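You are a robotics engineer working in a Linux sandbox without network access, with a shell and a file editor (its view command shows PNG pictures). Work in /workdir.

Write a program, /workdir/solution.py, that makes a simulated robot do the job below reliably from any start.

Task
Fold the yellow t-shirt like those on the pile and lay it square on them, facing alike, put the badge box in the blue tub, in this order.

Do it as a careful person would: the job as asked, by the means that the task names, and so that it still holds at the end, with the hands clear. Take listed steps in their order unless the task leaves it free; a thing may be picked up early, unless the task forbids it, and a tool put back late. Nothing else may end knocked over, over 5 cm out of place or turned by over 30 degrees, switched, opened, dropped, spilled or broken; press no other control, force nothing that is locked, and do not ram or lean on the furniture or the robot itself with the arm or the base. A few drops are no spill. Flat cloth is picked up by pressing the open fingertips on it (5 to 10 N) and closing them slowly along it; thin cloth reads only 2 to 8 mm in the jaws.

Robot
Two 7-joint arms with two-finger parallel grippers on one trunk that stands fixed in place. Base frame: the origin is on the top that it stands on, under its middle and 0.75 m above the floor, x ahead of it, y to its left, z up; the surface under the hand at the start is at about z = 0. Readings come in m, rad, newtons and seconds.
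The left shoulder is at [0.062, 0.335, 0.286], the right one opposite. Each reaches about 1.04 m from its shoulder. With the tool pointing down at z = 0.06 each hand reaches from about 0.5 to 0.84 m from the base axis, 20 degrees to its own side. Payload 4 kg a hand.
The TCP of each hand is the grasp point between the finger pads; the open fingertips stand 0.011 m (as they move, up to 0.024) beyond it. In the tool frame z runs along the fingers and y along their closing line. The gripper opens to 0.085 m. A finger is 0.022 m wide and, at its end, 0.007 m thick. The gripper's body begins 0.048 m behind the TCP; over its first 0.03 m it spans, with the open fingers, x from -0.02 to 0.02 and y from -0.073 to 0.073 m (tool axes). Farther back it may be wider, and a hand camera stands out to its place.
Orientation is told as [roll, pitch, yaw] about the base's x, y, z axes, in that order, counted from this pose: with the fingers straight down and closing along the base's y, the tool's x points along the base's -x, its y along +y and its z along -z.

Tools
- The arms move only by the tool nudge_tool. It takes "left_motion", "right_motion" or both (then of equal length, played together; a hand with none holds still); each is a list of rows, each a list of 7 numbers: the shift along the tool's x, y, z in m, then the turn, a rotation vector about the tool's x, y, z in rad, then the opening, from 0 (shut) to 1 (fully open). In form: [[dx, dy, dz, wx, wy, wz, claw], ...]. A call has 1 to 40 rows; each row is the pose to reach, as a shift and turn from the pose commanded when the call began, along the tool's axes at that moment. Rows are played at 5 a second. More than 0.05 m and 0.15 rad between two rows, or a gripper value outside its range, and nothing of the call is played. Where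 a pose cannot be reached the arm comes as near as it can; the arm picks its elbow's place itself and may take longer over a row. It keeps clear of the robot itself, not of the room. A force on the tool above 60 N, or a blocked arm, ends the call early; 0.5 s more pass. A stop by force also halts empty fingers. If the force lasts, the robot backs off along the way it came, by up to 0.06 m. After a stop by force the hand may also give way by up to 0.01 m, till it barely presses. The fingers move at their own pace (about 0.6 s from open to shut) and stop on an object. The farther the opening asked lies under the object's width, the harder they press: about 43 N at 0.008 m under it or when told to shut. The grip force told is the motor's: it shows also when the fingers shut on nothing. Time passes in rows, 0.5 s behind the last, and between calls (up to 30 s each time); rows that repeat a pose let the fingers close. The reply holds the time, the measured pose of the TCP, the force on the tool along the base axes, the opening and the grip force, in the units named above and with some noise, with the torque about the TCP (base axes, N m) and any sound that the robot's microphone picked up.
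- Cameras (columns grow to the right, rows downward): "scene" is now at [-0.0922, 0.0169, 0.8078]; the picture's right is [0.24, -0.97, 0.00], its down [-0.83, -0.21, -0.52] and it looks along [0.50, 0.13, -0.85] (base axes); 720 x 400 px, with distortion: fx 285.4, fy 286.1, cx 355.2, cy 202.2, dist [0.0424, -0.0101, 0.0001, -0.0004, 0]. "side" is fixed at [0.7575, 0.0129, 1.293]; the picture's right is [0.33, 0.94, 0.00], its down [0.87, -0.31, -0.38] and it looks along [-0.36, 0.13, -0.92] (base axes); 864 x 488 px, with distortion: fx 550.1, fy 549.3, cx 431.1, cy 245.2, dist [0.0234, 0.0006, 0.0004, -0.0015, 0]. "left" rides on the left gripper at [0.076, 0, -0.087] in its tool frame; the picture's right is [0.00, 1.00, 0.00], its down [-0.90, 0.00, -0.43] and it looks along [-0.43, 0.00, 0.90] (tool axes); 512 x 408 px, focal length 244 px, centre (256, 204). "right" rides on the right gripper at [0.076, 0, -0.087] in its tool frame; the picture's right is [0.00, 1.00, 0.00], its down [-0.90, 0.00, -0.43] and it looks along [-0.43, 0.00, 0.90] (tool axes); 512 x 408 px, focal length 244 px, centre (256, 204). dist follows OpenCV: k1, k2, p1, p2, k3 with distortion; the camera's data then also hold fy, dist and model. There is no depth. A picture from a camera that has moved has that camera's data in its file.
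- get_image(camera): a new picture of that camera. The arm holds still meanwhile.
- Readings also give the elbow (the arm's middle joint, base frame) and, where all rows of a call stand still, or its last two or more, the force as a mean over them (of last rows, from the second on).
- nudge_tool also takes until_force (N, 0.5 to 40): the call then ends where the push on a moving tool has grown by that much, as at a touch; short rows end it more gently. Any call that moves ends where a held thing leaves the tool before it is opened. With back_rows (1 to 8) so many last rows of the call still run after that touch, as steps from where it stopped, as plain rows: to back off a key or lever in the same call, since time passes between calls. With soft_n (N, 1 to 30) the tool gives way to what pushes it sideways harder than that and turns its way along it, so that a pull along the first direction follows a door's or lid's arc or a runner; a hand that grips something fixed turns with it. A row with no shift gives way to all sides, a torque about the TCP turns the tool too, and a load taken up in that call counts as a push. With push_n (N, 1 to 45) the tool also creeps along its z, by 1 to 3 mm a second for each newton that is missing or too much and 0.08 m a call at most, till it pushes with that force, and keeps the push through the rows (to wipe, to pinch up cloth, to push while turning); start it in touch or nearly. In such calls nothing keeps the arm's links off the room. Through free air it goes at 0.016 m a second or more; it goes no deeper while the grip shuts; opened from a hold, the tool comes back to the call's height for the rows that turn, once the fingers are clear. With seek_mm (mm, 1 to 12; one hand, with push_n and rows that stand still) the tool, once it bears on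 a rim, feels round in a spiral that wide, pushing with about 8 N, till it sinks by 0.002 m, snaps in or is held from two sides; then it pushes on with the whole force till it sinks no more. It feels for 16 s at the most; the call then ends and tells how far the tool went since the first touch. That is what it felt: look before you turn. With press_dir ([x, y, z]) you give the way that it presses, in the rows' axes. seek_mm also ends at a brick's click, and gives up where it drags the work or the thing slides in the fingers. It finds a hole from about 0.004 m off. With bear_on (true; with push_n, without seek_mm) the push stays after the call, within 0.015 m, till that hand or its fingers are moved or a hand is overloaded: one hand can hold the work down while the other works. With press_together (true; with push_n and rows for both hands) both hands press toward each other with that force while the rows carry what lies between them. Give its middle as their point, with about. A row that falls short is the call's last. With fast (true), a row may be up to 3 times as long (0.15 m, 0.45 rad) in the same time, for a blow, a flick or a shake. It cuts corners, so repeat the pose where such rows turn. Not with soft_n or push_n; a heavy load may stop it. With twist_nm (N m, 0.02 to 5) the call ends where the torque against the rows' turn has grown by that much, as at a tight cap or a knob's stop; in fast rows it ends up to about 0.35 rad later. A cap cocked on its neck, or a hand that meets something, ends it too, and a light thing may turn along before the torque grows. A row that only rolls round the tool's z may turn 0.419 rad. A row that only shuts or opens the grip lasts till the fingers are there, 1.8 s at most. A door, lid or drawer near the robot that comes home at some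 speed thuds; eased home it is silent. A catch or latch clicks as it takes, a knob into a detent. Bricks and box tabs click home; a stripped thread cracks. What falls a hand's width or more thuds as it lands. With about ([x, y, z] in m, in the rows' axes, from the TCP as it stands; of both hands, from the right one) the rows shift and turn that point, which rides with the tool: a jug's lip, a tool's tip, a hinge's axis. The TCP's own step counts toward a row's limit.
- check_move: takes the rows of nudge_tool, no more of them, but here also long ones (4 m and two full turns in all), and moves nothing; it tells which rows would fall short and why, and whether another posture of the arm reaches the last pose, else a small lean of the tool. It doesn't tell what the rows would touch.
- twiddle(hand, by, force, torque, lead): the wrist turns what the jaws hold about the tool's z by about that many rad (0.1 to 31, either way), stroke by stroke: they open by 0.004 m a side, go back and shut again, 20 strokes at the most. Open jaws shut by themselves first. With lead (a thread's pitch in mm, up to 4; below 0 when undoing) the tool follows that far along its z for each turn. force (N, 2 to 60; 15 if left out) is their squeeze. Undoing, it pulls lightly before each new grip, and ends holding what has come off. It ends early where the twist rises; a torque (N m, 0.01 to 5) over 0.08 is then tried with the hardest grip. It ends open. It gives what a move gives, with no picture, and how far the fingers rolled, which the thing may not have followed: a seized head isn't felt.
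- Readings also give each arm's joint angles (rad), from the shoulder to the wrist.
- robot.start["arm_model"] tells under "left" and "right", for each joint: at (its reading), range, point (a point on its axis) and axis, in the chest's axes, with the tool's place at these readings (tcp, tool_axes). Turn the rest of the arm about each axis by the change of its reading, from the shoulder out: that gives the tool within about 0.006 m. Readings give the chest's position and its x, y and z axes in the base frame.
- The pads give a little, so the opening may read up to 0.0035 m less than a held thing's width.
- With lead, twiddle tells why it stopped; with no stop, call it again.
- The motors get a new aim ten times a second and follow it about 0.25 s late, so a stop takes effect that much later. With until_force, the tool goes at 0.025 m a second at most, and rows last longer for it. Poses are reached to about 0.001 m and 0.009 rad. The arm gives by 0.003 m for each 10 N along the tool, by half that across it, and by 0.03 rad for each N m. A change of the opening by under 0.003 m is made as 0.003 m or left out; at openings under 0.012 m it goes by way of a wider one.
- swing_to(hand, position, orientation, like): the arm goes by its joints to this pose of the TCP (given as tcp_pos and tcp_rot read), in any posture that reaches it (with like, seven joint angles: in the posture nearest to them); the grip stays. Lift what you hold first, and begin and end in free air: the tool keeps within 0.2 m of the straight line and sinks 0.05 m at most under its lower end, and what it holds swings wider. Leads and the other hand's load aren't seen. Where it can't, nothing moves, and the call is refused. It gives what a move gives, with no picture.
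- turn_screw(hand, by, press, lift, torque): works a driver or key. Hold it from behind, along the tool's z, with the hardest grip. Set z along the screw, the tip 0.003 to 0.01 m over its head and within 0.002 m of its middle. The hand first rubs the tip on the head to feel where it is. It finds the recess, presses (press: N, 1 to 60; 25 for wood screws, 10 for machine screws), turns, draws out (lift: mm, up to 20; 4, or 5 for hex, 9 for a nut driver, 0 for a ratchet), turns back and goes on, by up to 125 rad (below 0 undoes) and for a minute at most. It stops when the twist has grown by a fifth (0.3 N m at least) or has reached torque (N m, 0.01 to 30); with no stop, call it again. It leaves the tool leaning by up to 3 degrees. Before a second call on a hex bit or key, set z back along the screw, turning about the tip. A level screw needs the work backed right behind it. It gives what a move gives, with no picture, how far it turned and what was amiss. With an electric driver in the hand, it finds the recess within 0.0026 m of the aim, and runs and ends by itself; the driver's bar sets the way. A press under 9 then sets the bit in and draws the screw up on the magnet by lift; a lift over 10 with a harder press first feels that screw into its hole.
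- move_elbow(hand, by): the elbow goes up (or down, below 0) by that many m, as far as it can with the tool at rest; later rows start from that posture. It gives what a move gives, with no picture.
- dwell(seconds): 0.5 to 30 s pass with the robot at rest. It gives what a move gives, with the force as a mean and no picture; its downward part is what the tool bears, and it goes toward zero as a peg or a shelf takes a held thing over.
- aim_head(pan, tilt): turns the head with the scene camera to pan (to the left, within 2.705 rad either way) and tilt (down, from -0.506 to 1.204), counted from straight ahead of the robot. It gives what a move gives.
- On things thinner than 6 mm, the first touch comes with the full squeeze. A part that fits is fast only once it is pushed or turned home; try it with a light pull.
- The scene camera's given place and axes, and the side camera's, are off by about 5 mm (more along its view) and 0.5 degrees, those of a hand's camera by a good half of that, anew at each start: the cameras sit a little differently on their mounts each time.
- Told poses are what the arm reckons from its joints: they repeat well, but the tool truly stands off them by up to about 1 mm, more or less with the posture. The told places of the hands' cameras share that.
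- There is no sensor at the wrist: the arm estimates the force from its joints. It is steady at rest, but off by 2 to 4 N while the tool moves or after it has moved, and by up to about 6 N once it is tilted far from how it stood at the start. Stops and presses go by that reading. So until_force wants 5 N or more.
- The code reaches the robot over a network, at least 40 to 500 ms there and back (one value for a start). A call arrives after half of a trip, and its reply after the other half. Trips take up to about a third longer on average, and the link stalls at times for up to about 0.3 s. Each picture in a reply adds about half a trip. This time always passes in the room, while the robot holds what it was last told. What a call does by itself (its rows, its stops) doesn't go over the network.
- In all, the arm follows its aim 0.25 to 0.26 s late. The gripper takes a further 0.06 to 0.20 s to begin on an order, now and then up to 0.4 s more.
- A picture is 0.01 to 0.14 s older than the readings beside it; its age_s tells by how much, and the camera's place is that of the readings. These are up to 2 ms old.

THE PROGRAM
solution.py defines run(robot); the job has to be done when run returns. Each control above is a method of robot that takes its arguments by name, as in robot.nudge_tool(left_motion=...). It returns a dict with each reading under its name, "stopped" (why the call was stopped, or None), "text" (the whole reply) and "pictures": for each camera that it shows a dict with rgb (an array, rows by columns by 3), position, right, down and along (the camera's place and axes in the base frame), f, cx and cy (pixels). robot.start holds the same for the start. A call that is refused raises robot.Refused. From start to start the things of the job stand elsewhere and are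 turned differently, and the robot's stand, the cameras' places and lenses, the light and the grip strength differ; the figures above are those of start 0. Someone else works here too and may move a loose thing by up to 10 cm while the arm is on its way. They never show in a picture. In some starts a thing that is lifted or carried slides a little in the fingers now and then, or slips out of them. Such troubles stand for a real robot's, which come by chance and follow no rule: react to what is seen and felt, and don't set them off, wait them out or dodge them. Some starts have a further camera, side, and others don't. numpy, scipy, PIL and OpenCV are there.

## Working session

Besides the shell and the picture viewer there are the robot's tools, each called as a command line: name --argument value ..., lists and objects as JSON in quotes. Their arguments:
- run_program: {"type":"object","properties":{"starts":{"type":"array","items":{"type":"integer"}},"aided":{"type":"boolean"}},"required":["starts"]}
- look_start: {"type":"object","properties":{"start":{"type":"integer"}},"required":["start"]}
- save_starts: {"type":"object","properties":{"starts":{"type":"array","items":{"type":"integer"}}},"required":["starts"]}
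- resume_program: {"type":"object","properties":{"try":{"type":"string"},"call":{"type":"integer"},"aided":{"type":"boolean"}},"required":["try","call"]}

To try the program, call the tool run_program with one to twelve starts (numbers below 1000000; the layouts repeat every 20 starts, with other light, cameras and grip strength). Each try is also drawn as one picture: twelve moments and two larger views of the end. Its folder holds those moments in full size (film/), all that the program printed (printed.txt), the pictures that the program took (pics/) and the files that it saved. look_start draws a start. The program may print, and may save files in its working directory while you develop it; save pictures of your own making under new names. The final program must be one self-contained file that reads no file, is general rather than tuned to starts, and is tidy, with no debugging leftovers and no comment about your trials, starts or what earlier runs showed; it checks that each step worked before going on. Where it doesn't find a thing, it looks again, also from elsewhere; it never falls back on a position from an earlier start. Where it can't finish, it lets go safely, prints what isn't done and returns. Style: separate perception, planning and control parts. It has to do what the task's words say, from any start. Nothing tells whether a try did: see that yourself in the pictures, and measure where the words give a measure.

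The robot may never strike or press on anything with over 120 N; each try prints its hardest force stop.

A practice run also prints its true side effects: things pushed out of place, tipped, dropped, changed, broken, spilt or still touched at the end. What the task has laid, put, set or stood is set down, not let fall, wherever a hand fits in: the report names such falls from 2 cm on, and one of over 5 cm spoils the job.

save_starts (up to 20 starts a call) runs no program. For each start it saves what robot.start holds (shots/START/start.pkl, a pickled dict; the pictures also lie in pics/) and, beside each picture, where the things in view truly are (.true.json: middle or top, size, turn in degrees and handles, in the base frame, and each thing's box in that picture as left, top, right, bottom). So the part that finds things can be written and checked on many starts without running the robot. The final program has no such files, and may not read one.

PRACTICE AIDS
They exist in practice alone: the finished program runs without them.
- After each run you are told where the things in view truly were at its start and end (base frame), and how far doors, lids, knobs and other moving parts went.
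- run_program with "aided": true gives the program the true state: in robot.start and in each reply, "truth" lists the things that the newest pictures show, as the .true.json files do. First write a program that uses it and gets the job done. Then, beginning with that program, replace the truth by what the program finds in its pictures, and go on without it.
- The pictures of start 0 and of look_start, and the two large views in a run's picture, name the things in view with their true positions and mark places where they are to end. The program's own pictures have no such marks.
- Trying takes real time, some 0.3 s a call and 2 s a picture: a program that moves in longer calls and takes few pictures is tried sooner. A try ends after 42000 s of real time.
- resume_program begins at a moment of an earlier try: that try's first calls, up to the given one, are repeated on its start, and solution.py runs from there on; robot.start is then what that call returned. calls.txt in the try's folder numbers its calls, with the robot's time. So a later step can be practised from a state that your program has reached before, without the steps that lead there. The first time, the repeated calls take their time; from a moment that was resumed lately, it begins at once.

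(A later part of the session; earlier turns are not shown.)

View /workdir/sim/v.png

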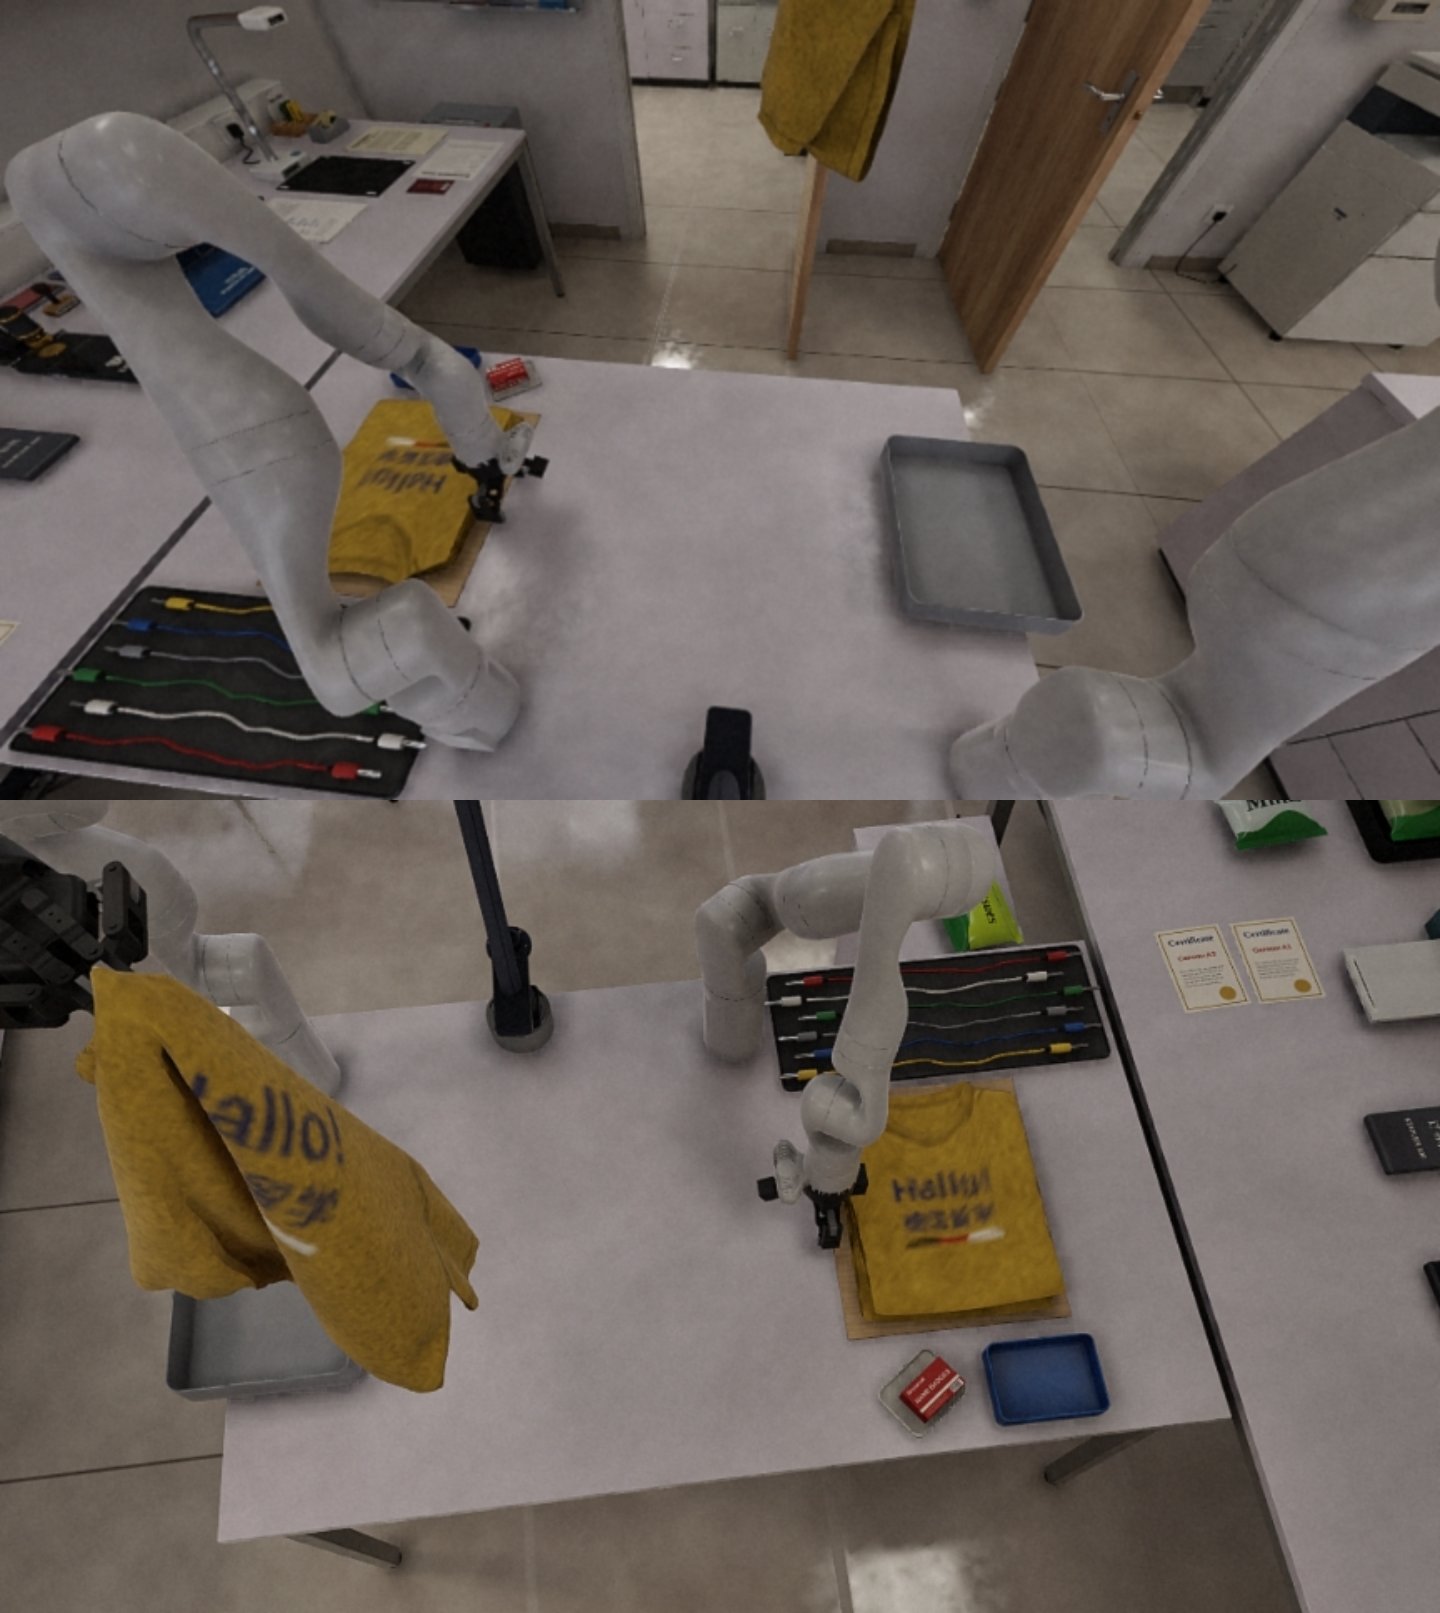

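```bash
cd /workdir; ls; cat build.sh; wc -l src/*; cat src/a_head.py src/b_perception.py
```

```text
__pycache__
build.sh
dev
keep
old
pics
runs
shots
sim
solution.py
src
start0
#!/bin/bash
# build.sh            -> final solution.py
# build.sh MIN file   -> dev build with watchdog
cd /workdir
if [ $# -eq 0 ]; then cat src/?_*.py > solution.py
else m=$1; shift; { cat src/?_*.py; echo; echo "DEADLINE = $(( $(date +%s) + m*60 ))"; cat dev/tail.py "$@"; } > solution.py; fi
python3 -m py_compile solution.py && echo built $(date) $(wc -l < solution.py)
  140 src/a_head.py
  425 src/b_perception.py
  255 src/c_planning.py
  205 src/d_control.py
  227 src/e_desk.py
  363 src/f_shirt.py
 1615 total
"""Fold the yellow t-shirt onto the pile, then put the badge box in the blue tub.

The shirt is lifted and regripped by its lowest point until it hangs from two opposite corners. It
is laid out flat with the print up, and its lower half is folded under. Then it is pinched along one
side fold and let down on the pile in a zigzag, which tucks both sides under. The basket, the pile's
board and the box's tray are slid aside as far as the work needs, and slid back afterwards.

Lengths are in m and angles in degrees, in the base frame, unless said otherwise.
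"""
from itertools import combinations

import cv2
import numpy as np
from scipy import ndimage
from scipy.optimize import least_squares, minimize
from scipy.spatial.transform import Rotation

# ================================================================ what is known beforehand

HANDS = ('left', 'right')
OTHER = {'left': 'right', 'right': 'left'}
SIDE = {'left': 1, 'right': -1}
SHOULDER = {hand: np.array([0.06, 0.33 * SIDE[hand], 0.286]) for hand in HANDS}
HEAD = np.array([-0.16, 0.0, 0.875])
FINGERS_DOWN = np.diag([-1.0, 1.0, -1.0])
OPEN = 0.085
FINGER_WIDTH = 0.022
TIP = 0.024                     # shut fingertips beyond the TCP
CAMERA = np.array([0.076, 0.0, -0.111])     # a hand's camera in the tool's axes, from the fingertips
SIGHT = np.array([-0.2, 0.0, 1.0])          # the middle of what it sees past the fingers
UPPER_ARM, FOREARM, WRIST_TO_TIP = 0.421, 0.314, 0.334
WRIST_REACH = (0.30, 0.705)     # easy distances from shoulder to wrist
WRIST_BEND, WRIST_ROLL = 103.0, 150.0
ROW_TIME = 0.2

TABLE = np.array([[0.0, -0.44], [0.74, 0.92]])      # nearest right and farthest left corner
BASKET = (0.31, 0.24, 0.06)
BOARD = (0.39, 0.32, 0.006)     # under the pile
BOX = (0.075, 0.05, 0.03)
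TRAY = (0.105, 0.085, 0.009)
TUB = (0.15, 0.11, 0.035)
FLOOR_THICKNESS = 0.004         # of the tray and the tub

# Points of the flat shirt are (u, v): u from the middle outward, v from the neck downward.
TOP_EDGE = np.array([(0.0, 0.02), (0.04, 0.016), (0.077, 0.001), (0.092, 0.013), (0.212, 0.063), (0.374, 0.17)])
HALF_SPAN, HALF_WIDTH, SHIRT_LENGTH = 0.374, 0.235, 0.68
PRINT_ZONE = np.array([[-0.1, 0.11], [0.1, 0.3]])


class Trouble(Exception):
    """A step did not work out."""


def persist(step, recover, tries=3):
    """Do a step; after trouble, recover and try it again."""
    for tries_left in reversed(range(tries)):
        try:
            return step()
        except Trouble as trouble:
            recover()
            if not tries_left:
                raise
            print(f'Trying again: {trouble}.')


# ================================================================ geometry

def norm(vector):
    return float(np.linalg.norm(vector))


def unit(vector):
    return np.asarray(vector, float) / (norm(vector) + 1e-12)


def heading(vector):
    return float(np.degrees(np.arctan2(vector[1], vector[0])))


def direction(angle):
    return np.array([np.cos(np.radians(angle)), np.sin(np.radians(angle))])


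def wrap(angle, period=360.0):
    return (angle + period / 2) % period - period / 2


def at_height(points, z):
    points = np.asarray(points, float)[..., :2]
    return np.concatenate([points, np.full(points.shape[:-1] + (1,), float(z))], -1)


def grid(low, high, cell):
    """Points of a plane, indexed by their first and then their second coordinate."""
    return np.stack(np.meshgrid(*(np.arange(a, b, cell) for a, b in zip(low, high)), indexing='ij'), -1)


class Place:
    """A flat thing's own axes on the table: the first points to `angle`, the second to its left."""

    def __init__(self, x, y, angle):
        self.origin = np.array([x, y], float)
        self.angle = float(angle)
        self.axes = np.array([direction(angle), direction(angle + 90)])

    def world(self, points):
        return self.origin + np.asarray(points, float) @ self.axes

    def local(self, points):
        return (np.asarray(points, float)[..., :2] - self.origin) @ self.axes.T


class Block(Place):
    """An upright box-shaped thing."""

    def __init__(self, x, y, angle, size, foot=0.0):
        super().__init__(x, y, angle)
        self.size = np.array(size, float)
        self.foot, self.top = foot, foot + size[2]

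    def corners(self, margin=0.0):
        return self.world(np.array([(1, 1), (-1, 1), (-1, -1), (1, -1)]) * (self.size[:2] / 2 + margin))

    def vertices(self):
        return np.vstack([at_height(self.corners(), z) for z in (self.foot, self.top)])

    def covers(self, points, margin=0.0):
        return (abs(self.local(points)) < self.size[:2] / 2 + margin).all(-1)


def collar_place(pile):
    """The (u, v) axes of the pile's topmost shirt."""
    return Place(*pile.world((-pile.size[0] / 2, 0)), pile.angle - 90)


def top_edge(u):
    """The points of the shirt's neckline and shoulders at some u."""
    return np.stack([u, np.interp(np.abs(u), *TOP_EDGE.T)], -1)


# ================================================================ perception

CELL = 0.002
EDGE_DROP = 0.014               # the rounded edges of a folded shirt lie this far under its top


def yellowness(rgb):
    r, g, b = np.moveaxis(rgb, -1, 0)
    return (np.minimum(r, g) - b) / (np.maximum(r, g) + 10) * (g < 1.1 * r)


def is_yellow(rgb):
    return yellowness(rgb) > 0.3


def inkiness(rgb):
    """From 0 on plain yellow cloth to 1 on its print."""
    yellow = yellowness(rgb)
    return np.clip(1.3 - 1.5 * yellow / np.median(yellow[yellow > 0.3]), 0, 1) if (yellow > 0.3).any() else 0 * yellow


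def is_red(rgb):
    r, g, b = np.moveaxis(rgb, -1, 0)
    return (r > 1.7 * g + 8) & (r > 1.6 * b + 8) & (g - b < 0.3 * (r - b))


def is_blue(rgb):
    r, g, b = np.moveaxis(rgb, -1, 0)
    return (b > 1.6 * r + 5) & (b > 1.15 * g)


def largest_patch(mask, least=1):
    """The largest connected patch of a mask; empty if it has fewer than `least` cells."""
    labels, count = ndimage.label(mask)
    sizes = np.bincount(labels.ravel(), minlength=2)[1:]
    return labels == (1 + sizes.argmax() if count and sizes.max() >= least else -1)


class View:
    """A picture with its camera. `clear` tells the pixels that no limb hides.

    For a camera on a hand, `gap` is the opening of that hand's fingers.
    """

    def __init__(self, picture, limbs, gap=None):
        self.on_hand = gap is not None
        self.rgb = cv2.GaussianBlur(np.asarray(picture['rgb'], np.float32), (0, 0), 0.7)
        self.position = np.array(picture['position'], float)
        self.axes = np.array([picture['right'], picture['down'], picture['along']], float)
        self.focal = np.array([picture['f'], picture.get('fy', picture['f'])], float)
        self.centre = np.array([picture['cx'], picture['cy']], float)
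        self.distortion = np.array(picture.get('dist', np.zeros(5)), float)
        height, width = self.rgb.shape[:2]
        pixels = np.dstack(np.meshgrid(np.arange(1.5, width, 4), np.arange(1.5, height, 4)))
        flat = cv2.undistortPoints(((pixels - self.centre) / self.focal).reshape(-1, 1, 2), np.eye(3), self.distortion)
        across, down = np.moveaxis(flat.reshape(pixels.shape), -1, 0)
        rays = np.dstack([across, down, np.ones_like(down)]) @ self.axes
        rays /= np.linalg.norm(rays, axis=-1, keepdims=True)
        hidden = np.zeros(down.shape, bool)
        if self.on_hand:
            hidden = (down > 0.115) & ((abs(across) > 3.6 * gap - 0.03) | (down > 0.5))
        for a, b, radius in limbs:
            for offset in np.linspace(a, b, 12) - self.position:
                hidden |= rays @ offset > np.sqrt(max(offset @ offset - radius ** 2, 0))
        self.clear = cv2.resize(np.uint8(~hidden), (width, height), interpolation=cv2.INTER_NEAREST)

    def project(self, points):
        local = (np.asarray(points, float) - self.position) @ self.axes.T
        x, y = np.moveaxis(np.clip(local[..., :2] / np.maximum(local[..., 2:], 1e-6), -20, 20), -1, 0)
        k1, k2, p1, p2, k3 = self.distortion
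        square = np.minimum(x * x + y * y, 3.5)
        gain = 1 + square * (k1 + square * (k2 + square * k3))
        return np.stack([x * gain + 2 * p1 * x * y + p2 * (square + 2 * x * x),
                         y * gain + 2 * p2 * x * y + p1 * (square + 2 * y * y)], -1) * self.focal + self.centre

    def sample(self, points, image=None):
        """The picture's colours, or another image's values, at a two-dimensional array of points."""
        pixels = self.project(points).astype(np.float32)
        return cv2.remap(self.rgb if image is None else image, pixels, None, cv2.INTER_LINEAR)

    def sees(self, points):
        return self.sample(points, self.clear.astype(np.float32)) > 0.99

    def without(self, block):
        """The picture with a block blacked out."""
        corners = block.corners(0.012)
        rim = np.linspace(corners, np.roll(corners, 1, 0), 20).reshape(-1, 2)
        points = np.vstack([at_height(rim, z) for z in (block.foot, block.top + 0.012)])
        points = points[(points - self.position) @ self.axes[2] > 0.05]
        if len(points) < 3:
            return self.rgb
        hull = cv2.convexHull(np.rint(self.project(points)).astype(np.int32))
        return cv2.fillPoly(self.rgb.copy(), [hull], (0, 0, 0))


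# ---------------------------------------------------------------- rigid things

def find_block(view, colour, size, foot, zone):
    """Fit a block's silhouette to the largest patch of a colour within a zone of the table, or None."""
    points = grid(*zone, CELL)
    tops = at_height(points, foot + size[2])
    coloured = colour(view.sample(tops)) & view.sees(tops)
    closed = ndimage.binary_fill_holes(ndimage.binary_closing(np.pad(coloured, 6), iterations=5))[6:-6, 6:-6]
    patch = largest_patch(ndimage.binary_opening(closed, iterations=5), 0.3 * size[0] * size[1] / CELL ** 2)
    if not patch.any():
        return None
    patch = ndimage.binary_dilation(patch, iterations=3) & coloured
    hull = cv2.convexHull(points[patch].astype(np.float32))[:, 0]
    normals = direction(np.arange(0, 360, 5)).T
    extents = (hull @ normals.T).max(0) + CELL / 2

    def misfit(p):
        rays = Block(*p[:3], size, foot).vertices() - view.position
        seen = view.position[:2] + rays[:, :2] * (foot + size[2] - view.position[2]) / rays[:, 2:]
        return (seen @ normals.T).max(0) - p[3] - extents     # p[3] allows for blur and round corners

    best = min((least_squares(misfit, [*hull.mean(0), angle, 0], loss='soft_l1', f_scale=0.002, x_scale='jac')
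                for angle in (-60, 0, 60)), key=lambda result: result.cost)
    found = Block(*best.x[:2], wrap(best.x[2], 180), size, foot)
    whole = view.sees(at_height(found.corners(0.004), found.top)[None]).all()
    return found if whole and np.median(abs(best.fun)) < 0.004 and abs(best.x[3]) < 0.09 * size[0] else None


def find_rim(view, size, near, reach, angles):
    """The rectangular rim near a point along which the picture gets darker inward, or None."""
    cell = 0.003 if size[0] > 0.2 else 0.0015
    extent = reach + norm(size[:2]) / 2 + 0.01
    points = at_height(grid(near - extent, near + extent, cell), size[2])
    shade = np.log(view.sample(points).max(-1) + 10)
    slopes = [ndimage.gaussian_filter(shade, 1.0, order=order) for order in ((1, 0), (0, 1))]
    usable = ndimage.binary_erosion(view.sees(points), iterations=3) & ~ndimage.binary_dilation(
        is_red(view.sample(points)) | is_yellow(view.sample(points)), iterations=3)
    steps = np.arange(-reach, reach + 1e-9, cell)
    first = int(round((extent - reach) / cell))
    best = (0.0, None)
    for angle in angles:
        corners = Block(0, 0, angle, size).corners(-cell)
        scores = []
        for a, b in zip(corners, np.roll(corners, -1, 0)):
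            outward = unit(a + b)
            slope = (slopes[0] * outward[0] + slopes[1] * outward[1]) * usable
            edge = np.maximum(slope / (abs(slope) + 0.06), -0.1)
            cells = np.rint(np.linspace(0.88 * a + 0.12 * b, 0.12 * a + 0.88 * b, 20) / cell).astype(int) + first
            scores.append(np.mean([edge[i:i + len(steps), j:j + len(steps)] for i, j in cells], 0))
        score = np.mean(scores, 0)
        i, j = np.unravel_index(score.argmax(), score.shape)
        if score[i, j] > best[0]:
            best = (score[i, j], Block(near[0] + steps[i], near[1] + steps[j], angle, size))
    return best[1] if best[0] > 0.3 else None


def find_pile(view, zone, top):
    """The rectangle round the folded shirts, with its first axis from the collar to the fold, or None."""
    points = grid(*zone, CELL)
    edges = at_height(points, top - EDGE_DROP)
    yellow = ndimage.binary_opening(is_yellow(view.sample(edges)) & view.sees(edges), iterations=3)
    patch = ndimage.binary_fill_holes(largest_patch(yellow, 0.04 / CELL ** 2))
    if not patch.any():
        return None
    centre, sides, angle = cv2.minAreaRect(points[patch].astype(np.float32))
    pile = Block(*centre, angle + 90 * (sides[1] > sides[0]), (max(sides) + CELL, min(sides) + CELL, top))
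    whole = view.sees(at_height(pile.corners(0.004), top - EDGE_DROP)[None]).all()
    marks = find_marks(view, pile)
    if not whole or marks is None or patch.sum() * CELL ** 2 < 0.8 * sides[0] * sides[1]:
        return None
    lettering, stripe = pile.local(marks)
    return Block(*centre, wrap(pile.angle + 180 * (stripe[0] < lettering[0])), pile.size)


def find_marks(view, pile):
    """The middles of the topmost print and of the red stripe under its lettering, or None."""
    points = pile.world(grid(-0.36 * pile.size[:2], 0.36 * pile.size[:2], CELL))
    colours = view.sample(at_height(points, pile.top))
    ink = ndimage.binary_opening(~is_yellow(colours))
    stripe = largest_patch(colours[..., 0] > 1.9 * colours[..., 1], 10)
    return np.array([points[ink].mean(0), points[stripe].mean(0)]) if ink.any() and stripe.any() else None


def read_print(view, pile):
    """The ink on the pile's topmost shirt, over the cells of PRINT_ZONE."""
    return inkiness(view.sample(at_height(collar_place(pile).world(grid(*PRINT_ZONE, CELL)), pile.top)))


# ---------------------------------------------------------------- the hanging shirt

def hanging_cloth(view, grip, pile):
    """The points that look like cloth on the upright plane through a grip that faces the camera."""
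    across = direction(heading(grip - view.position) + 90)
    plane = grid((-0.25, 0.04), (0.25, grip[2]), 0.003)
    points = np.dstack([grip[:2] + plane[..., :1] * across, plane[..., 1]])
    return points[largest_patch(ndimage.binary_opening(is_yellow(view.sample(points, view.without(pile)))), 60)]


def lowest_part(cloth, rise):
    """The middle of the lowest lobe of hanging cloth, `rise` above its end."""
    end = cloth[cloth[:, 2] < cloth[:, 2].min() + 0.004].mean(0)
    off_level = abs(cloth[:, 2] - end[2] - rise)
    level = cloth[off_level < off_level.min() + 0.0035]
    apart = np.linalg.norm(level - end, axis=1)
    return level[apart < apart.min() + 0.012].mean(0)


def hanging_tip(level_view, head_view, grip, pile, rise, depth):
    """Where to grip the lowest lobe, `rise` above its end, or None.

    A level view gives the line to it and the head a stretch of that line. The point of this stretch
    is taken that is nearest to `depth` beyond the plumb line of the grip.
    """
    cloth = hanging_cloth(level_view, grip, pile)
    if not len(cloth):
        return None
    spot = lowest_part(cloth, rise)
    sight = unit(spot - level_view.position)
    depths = np.arange(-0.14, 0.14, 0.002)
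    colours = head_view.without(pile)
    for slack in (0.0, 0.01, 0.025):
        hits = is_yellow(head_view.sample(spot + np.outer(depths, sight)[None] + (0, 0, slack), colours))
        stretch = depths[largest_patch(hits[0], 4)]
        if len(stretch):
            margin = min(0.024, np.ptp(stretch) / 2)
            return spot + sight * np.clip(depth, stretch[0] + margin, stretch[-1] - margin)
    return None


# ---------------------------------------------------------------- the lying shirt

NECK_CLEAR = 0.225              # from a doubled shirt's fold to its neck, if both shoulders are to be free


def corner_spot(points, corner):
    """Where to pinch a corner of the cloth that covers these points."""
    return points[np.linalg.norm(points - corner, axis=1) < 0.05].mean(0)


class Cloth:
    """The shirt as seen from above, each spot taken from the best view of it; `pile` is left out."""

    def __init__(self, views, pile, height=0.004):
        self.points = grid(*TABLE, CELL)
        points = at_height(self.points, height)
        colours = np.zeros(points.shape, np.float32)
        coarseness = np.full(points.shape[:2], np.inf)
        for view in views:
            distance = np.linalg.norm(points - view.position, axis=-1) * (1 if view.on_hand else 10)
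            better = view.sees(points) & (distance < coarseness)
            colours[better] = view.sample(points, view.without(pile) if pile else None)[better]
            coarseness[better] = distance[better]
        self.seen = np.isfinite(coarseness)
        yellow = ndimage.binary_opening(is_yellow(colours), iterations=2)
        self.mask = ndimage.binary_fill_holes(largest_patch(yellow, 0.004 / CELL ** 2))
        self.area = self.mask.sum() * CELL ** 2
        bare = np.pad(self.seen & ~self.mask, 1)
        self.outside_by = CELL * (ndimage.distance_transform_edt(~self.mask)
                                  - ndimage.distance_transform_edt(~bare)[1:-1, 1:-1])
        self.ink = np.float32(inkiness(colours) * (self.mask & self.seen & (self.outside_by < -0.01)))

    @staticmethod
    def _read(layer, points):
        cells = (np.atleast_2d(points) - TABLE[0]) / CELL
        return ndimage.map_coordinates(layer, np.moveaxis(cells, -1, 0), output=float, order=1, mode='nearest')

    def distance(self, points):
        """How far points lie outside the cloth; negative on it."""
        return self._read(self.outside_by, points)

    def shows_ink(self):
        return self.ink.sum() * CELL ** 2 > 0.001

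    def within(self, zone):
        return self.points[self.mask & ((self.points > zone[0]) & (self.points < zone[1])).all(-1)]

    def thickest_spot(self):
        if not self.area:
            raise Trouble('the shirt is not to be seen')
        return self.points.reshape(-1, 2)[ndimage.distance_transform_edt(self.mask).argmax()]

    def edge(self, point, outward, reach=0.06):
        """Where the cloth ends on the way outward through a point."""
        line = point + np.outer(np.arange(reach, -reach, -0.001), outward)
        return line[np.argmax(np.r_[self.distance(line)[:-1] < 0, True])]

    def find_fold(self, zone):
        """The spots at the left and the right end of a shirt that lies doubled across a zone, or None."""
        points = self.within(zone)
        if len(points) < 3:
            return None
        corners = max(combinations(cv2.convexHull(np.float32(points))[:, 0], 2), key=lambda pair: norm(pair[0] - pair[1]))
        right, left = sorted((corner_spot(points, corner) for corner in corners), key=lambda spot: spot[1])
        return (left, right) if 0.64 < norm(left - right) < 0.8 and abs(heading(left - right) - 90) < 25 else None

    def find_neck(self, fold):
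        """A doubled shirt's place by the outline of its neck and shoulders, or None if they do not lie free."""
        line = top_edge(np.linspace(-0.13, 0.13, 27))

        def misfits(origins, angle):
            on, under = (origins[..., None, :] + Place(0, 0, angle).world(part - top_edge(0.0))
                         for part in (line, line[::3] + (0, 0.03)))
            return np.concatenate([self.distance(on), np.maximum(self.distance(under) + 0.015, 0),
                                   0.02 * (1 - self._read(self.seen.view(np.uint8), on))], -1)

        rim = self.points[self.mask & (self.outside_by > -1.5 * CELL)][::2]
        angles = np.arange(20, 161, 4)
        costs = np.array([np.linalg.norm(misfits(rim, angle), axis=-1) for angle in angles])
        best = min((least_squares(lambda p: misfits(p[:2], p[2]), [*rim[costs[i].argmin()], angles[i]],
                                  x_scale=(1, 1, 500)) for i in costs.min(1).argsort()[:8]), key=lambda fit: fit.cost)
        fits = norm(best.fun) / np.sqrt(len(line)) < 0.0035
        free = Place(*fold[0], heading(fold[1] - fold[0])).local(best.x[:2])[1] > NECK_CLEAR
        return Place(*Place(*best.x).world(-top_edge(0.0)), wrap(best.x[2])) if fits and free else None

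    def find_hem(self):
        """The shirt's place by its hem, which is the cloth's far end, or None."""
        points = self.points[self.mask]
        if not len(points):
            return None
        left, right = (points[(points @ direction(angle)).argmax()] for angle in (45, -45))
        if not 0.8 < norm(right - left) / (2 * HALF_WIDTH) < 1.1:
            return None
        rough = Place(*(left + right) / 2, heading(right - left))
        left, right = (self.edge(rough.world((u, 0)), rough.axes[1], 0.04) for u in (-0.17, 0.17))
        hem = Place(*(left + right) / 2, heading(right - left))
        return Place(*hem.world((0, -SHIRT_LENGTH)), hem.angle) if abs(wrap(hem.angle + 90)) < 25 else None

    def find_print(self, ink):
        """The shirt's place by its print, whose ink is given, or None."""
        middle = PRINT_ZONE.mean(0)
        cells = grid(*PRINT_ZONE, CELL) - middle
        centred = np.float32(ink - ink.mean())

        def peak(angle):
            turn = cv2.getRotationMatrix2D(tuple((np.array(ink.shape[::-1]) - 1) / 2), float(angle), 1.0)
            scores = cv2.filter2D(self.ink, -1, cv2.warpAffine(centred, turn, ink.shape[::-1]))
            return scores.max(), *self.points.reshape(-1, 2)[scores.argmax()], angle

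        def unlikeness(p):
            seen = self._read(self.ink, Place(*p).world(cells))
            return 1 - unit((seen - seen.mean()).ravel()) @ unit(centred.ravel())

        start = np.array(max(map(peak, range(0, 360, 8)))[1:])
        best = minimize(unlikeness, start, method='Nelder-Mead',
                        options={'initial_simplex': start + np.vstack([np.zeros(3), np.diag([0.004, 0.004, 3])]),
                                 'xatol': 0.1, 'fatol': 1e-4})
        return Place(*Place(*best.x).world(-middle), wrap(best.x[2])) if best.fun < 0.5 else None


def fold_misfits(cloth, place, length):
    """By how much the cloth reaches beyond the line of the cross fold, on both sides of the chest."""
    return np.array([place.local(cloth.edge(place.world((u, length)), place.axes[1], 0.1))[1] - length
                     for u in (-0.12, 0.12)])


def is_halved(cloth, place, pile):
    """Whether the shirt lies with its collar and chest flat and its cross fold where the pile's shirts have theirs."""
    length = pile.size[0]
    neckline = place.world(top_edge(np.linspace(-0.13, 0.13, 27)))
    chest = place.world(grid((-0.15, 0.055), (0.15, length - 0.03), 0.01))
    misfits = fold_misfits(cloth, place, length)
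    return (abs(misfits + 0.003).max() < 0.021 and np.ptp(misfits) < 0.022 and abs(wrap(place.angle)) < 25
            and abs(cloth.distance(neckline)).max() < 0.02 and (cloth.distance(chest) < 0).mean() > 0.98)


# ---------------------------------------------------------------- the shirt on the pile

FOLDED_HEIGHT = 0.022           # of the fresh shirt above the pile
EDGE_UNSEEN = 0.006             # the part of a rounded edge that a relief misses
COLLAR_POINTS = 0.02            # how far these seem to stand out from a folded shirt's rectangle
EDGE_LIMIT = 0.024              # how far a neat shirt's place, edges and width may be off the pile's
STRAY_LIMIT = 0.015             # how far anything may stick out of it
TURN_LIMIT = 7.0
RISE_LIMITS = (0.045, 0.065)    # for its humps and for the loops of its corners


def likeness(views, points):
    """Up to 1 where several views show the same grain at these points, so that a surface is there."""
    grains = []
    for view in views:
        shade = np.log(view.sample(points).sum(-1) + 10)
        grain = cv2.GaussianBlur(shade, (0, 0), 0.6) - cv2.GaussianBlur(shade, (0, 0), 2)
        grains.append(grain / np.sqrt(cv2.GaussianBlur(grain ** 2, (0, 0), 2) + 1e-6))
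    return cv2.GaussianBlur(np.mean([a * b for a, b in combinations(grains, 2)], 0), (0, 0), 3.5)


class Relief:
    """Where cloth lies on and round the pile and how far it rises above it, over the pile's (u, v)."""

    def __init__(self, views, pile):
        self.length, self.width = pile.size[:2]
        cells = grid((-0.2, -0.05), (0.2, self.length + 0.06), CELL)
        self.u, self.v = np.moveaxis(cells, -1, 0)
        points = collar_place(pile).world(cells)
        levels = np.arange(0, pile.top + 0.08, CELL)
        scores = np.array([likeness(views, at_height(points, z)) for z in levels])
        heights = ndimage.median_filter(levels[scores.argmax(0)], 7)
        yellow = np.all([is_yellow(view.sample(np.dstack([points, heights]))) for view in views], 0)
        sure = ndimage.binary_opening(yellow & (scores.max(0) > 0.3), iterations=2)
        self.cloth = ndimage.binary_fill_holes(largest_patch(sure))
        self.rise = (heights - pile.top) * self.cloth

    def edges(self):
        """How far the topmost shirt reaches beyond each side of the pile and beyond its fold.

        A row for each of these edges holds the least, the middling and the greatest overhang along it.
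        """
        raised = self.rise > 0.008
        rows = (self.v[0] > 0.08) & (self.v[0] < self.length - 0.04)
        columns = abs(self.u[:, 0]) < self.width / 2 - 0.04
        sides = [(side * self.u * raised).max(0)[rows] - self.width / 2 for side in (1, -1)]
        fold = (self.v * raised).max(1)[columns] - self.length
        return np.array([np.percentile(edge, (2, 50, 98)) for edge in (*sides, fold)]) + EDGE_UNSEEN

    def strays(self):
        """How far any cloth reaches beyond each side of the pile, beyond its fold and beyond its collar's points."""
        beyond = (self.u - self.width / 2, -self.u - self.width / 2, self.v - self.length, -self.v - COLLAR_POINTS)
        return np.array([layer[self.cloth].max(initial=0) for layer in beyond]) + EDGE_UNSEEN


def lies_square(relief, place, pile):
    """Whether the shirt on the pile is smooth, has its print over the pile's and its edges along the pile's."""
    target, middle = collar_place(pile), PRINT_ZONE.mean(0)
    edges = relief.edges()
    centred = abs(target.local(place.world(middle)) - middle).max() < EDGE_LIMIT
    aligned = abs(wrap(place.angle - target.angle)) < TURN_LIMIT
    fitting = abs(edges).max() < EDGE_LIMIT and abs(edges[0, 1:] + edges[1, 1:]).max() < EDGE_LIMIT
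    tucked_in = (relief.strays() - np.maximum(np.r_[edges[:, 1], 0], 0)).max() < STRAY_LIMIT
    smooth = (np.percentile(relief.rise, (95, 99.5)) < RISE_LIMITS).all()
    return centred and aligned and fitting and tucked_in and smooth
```

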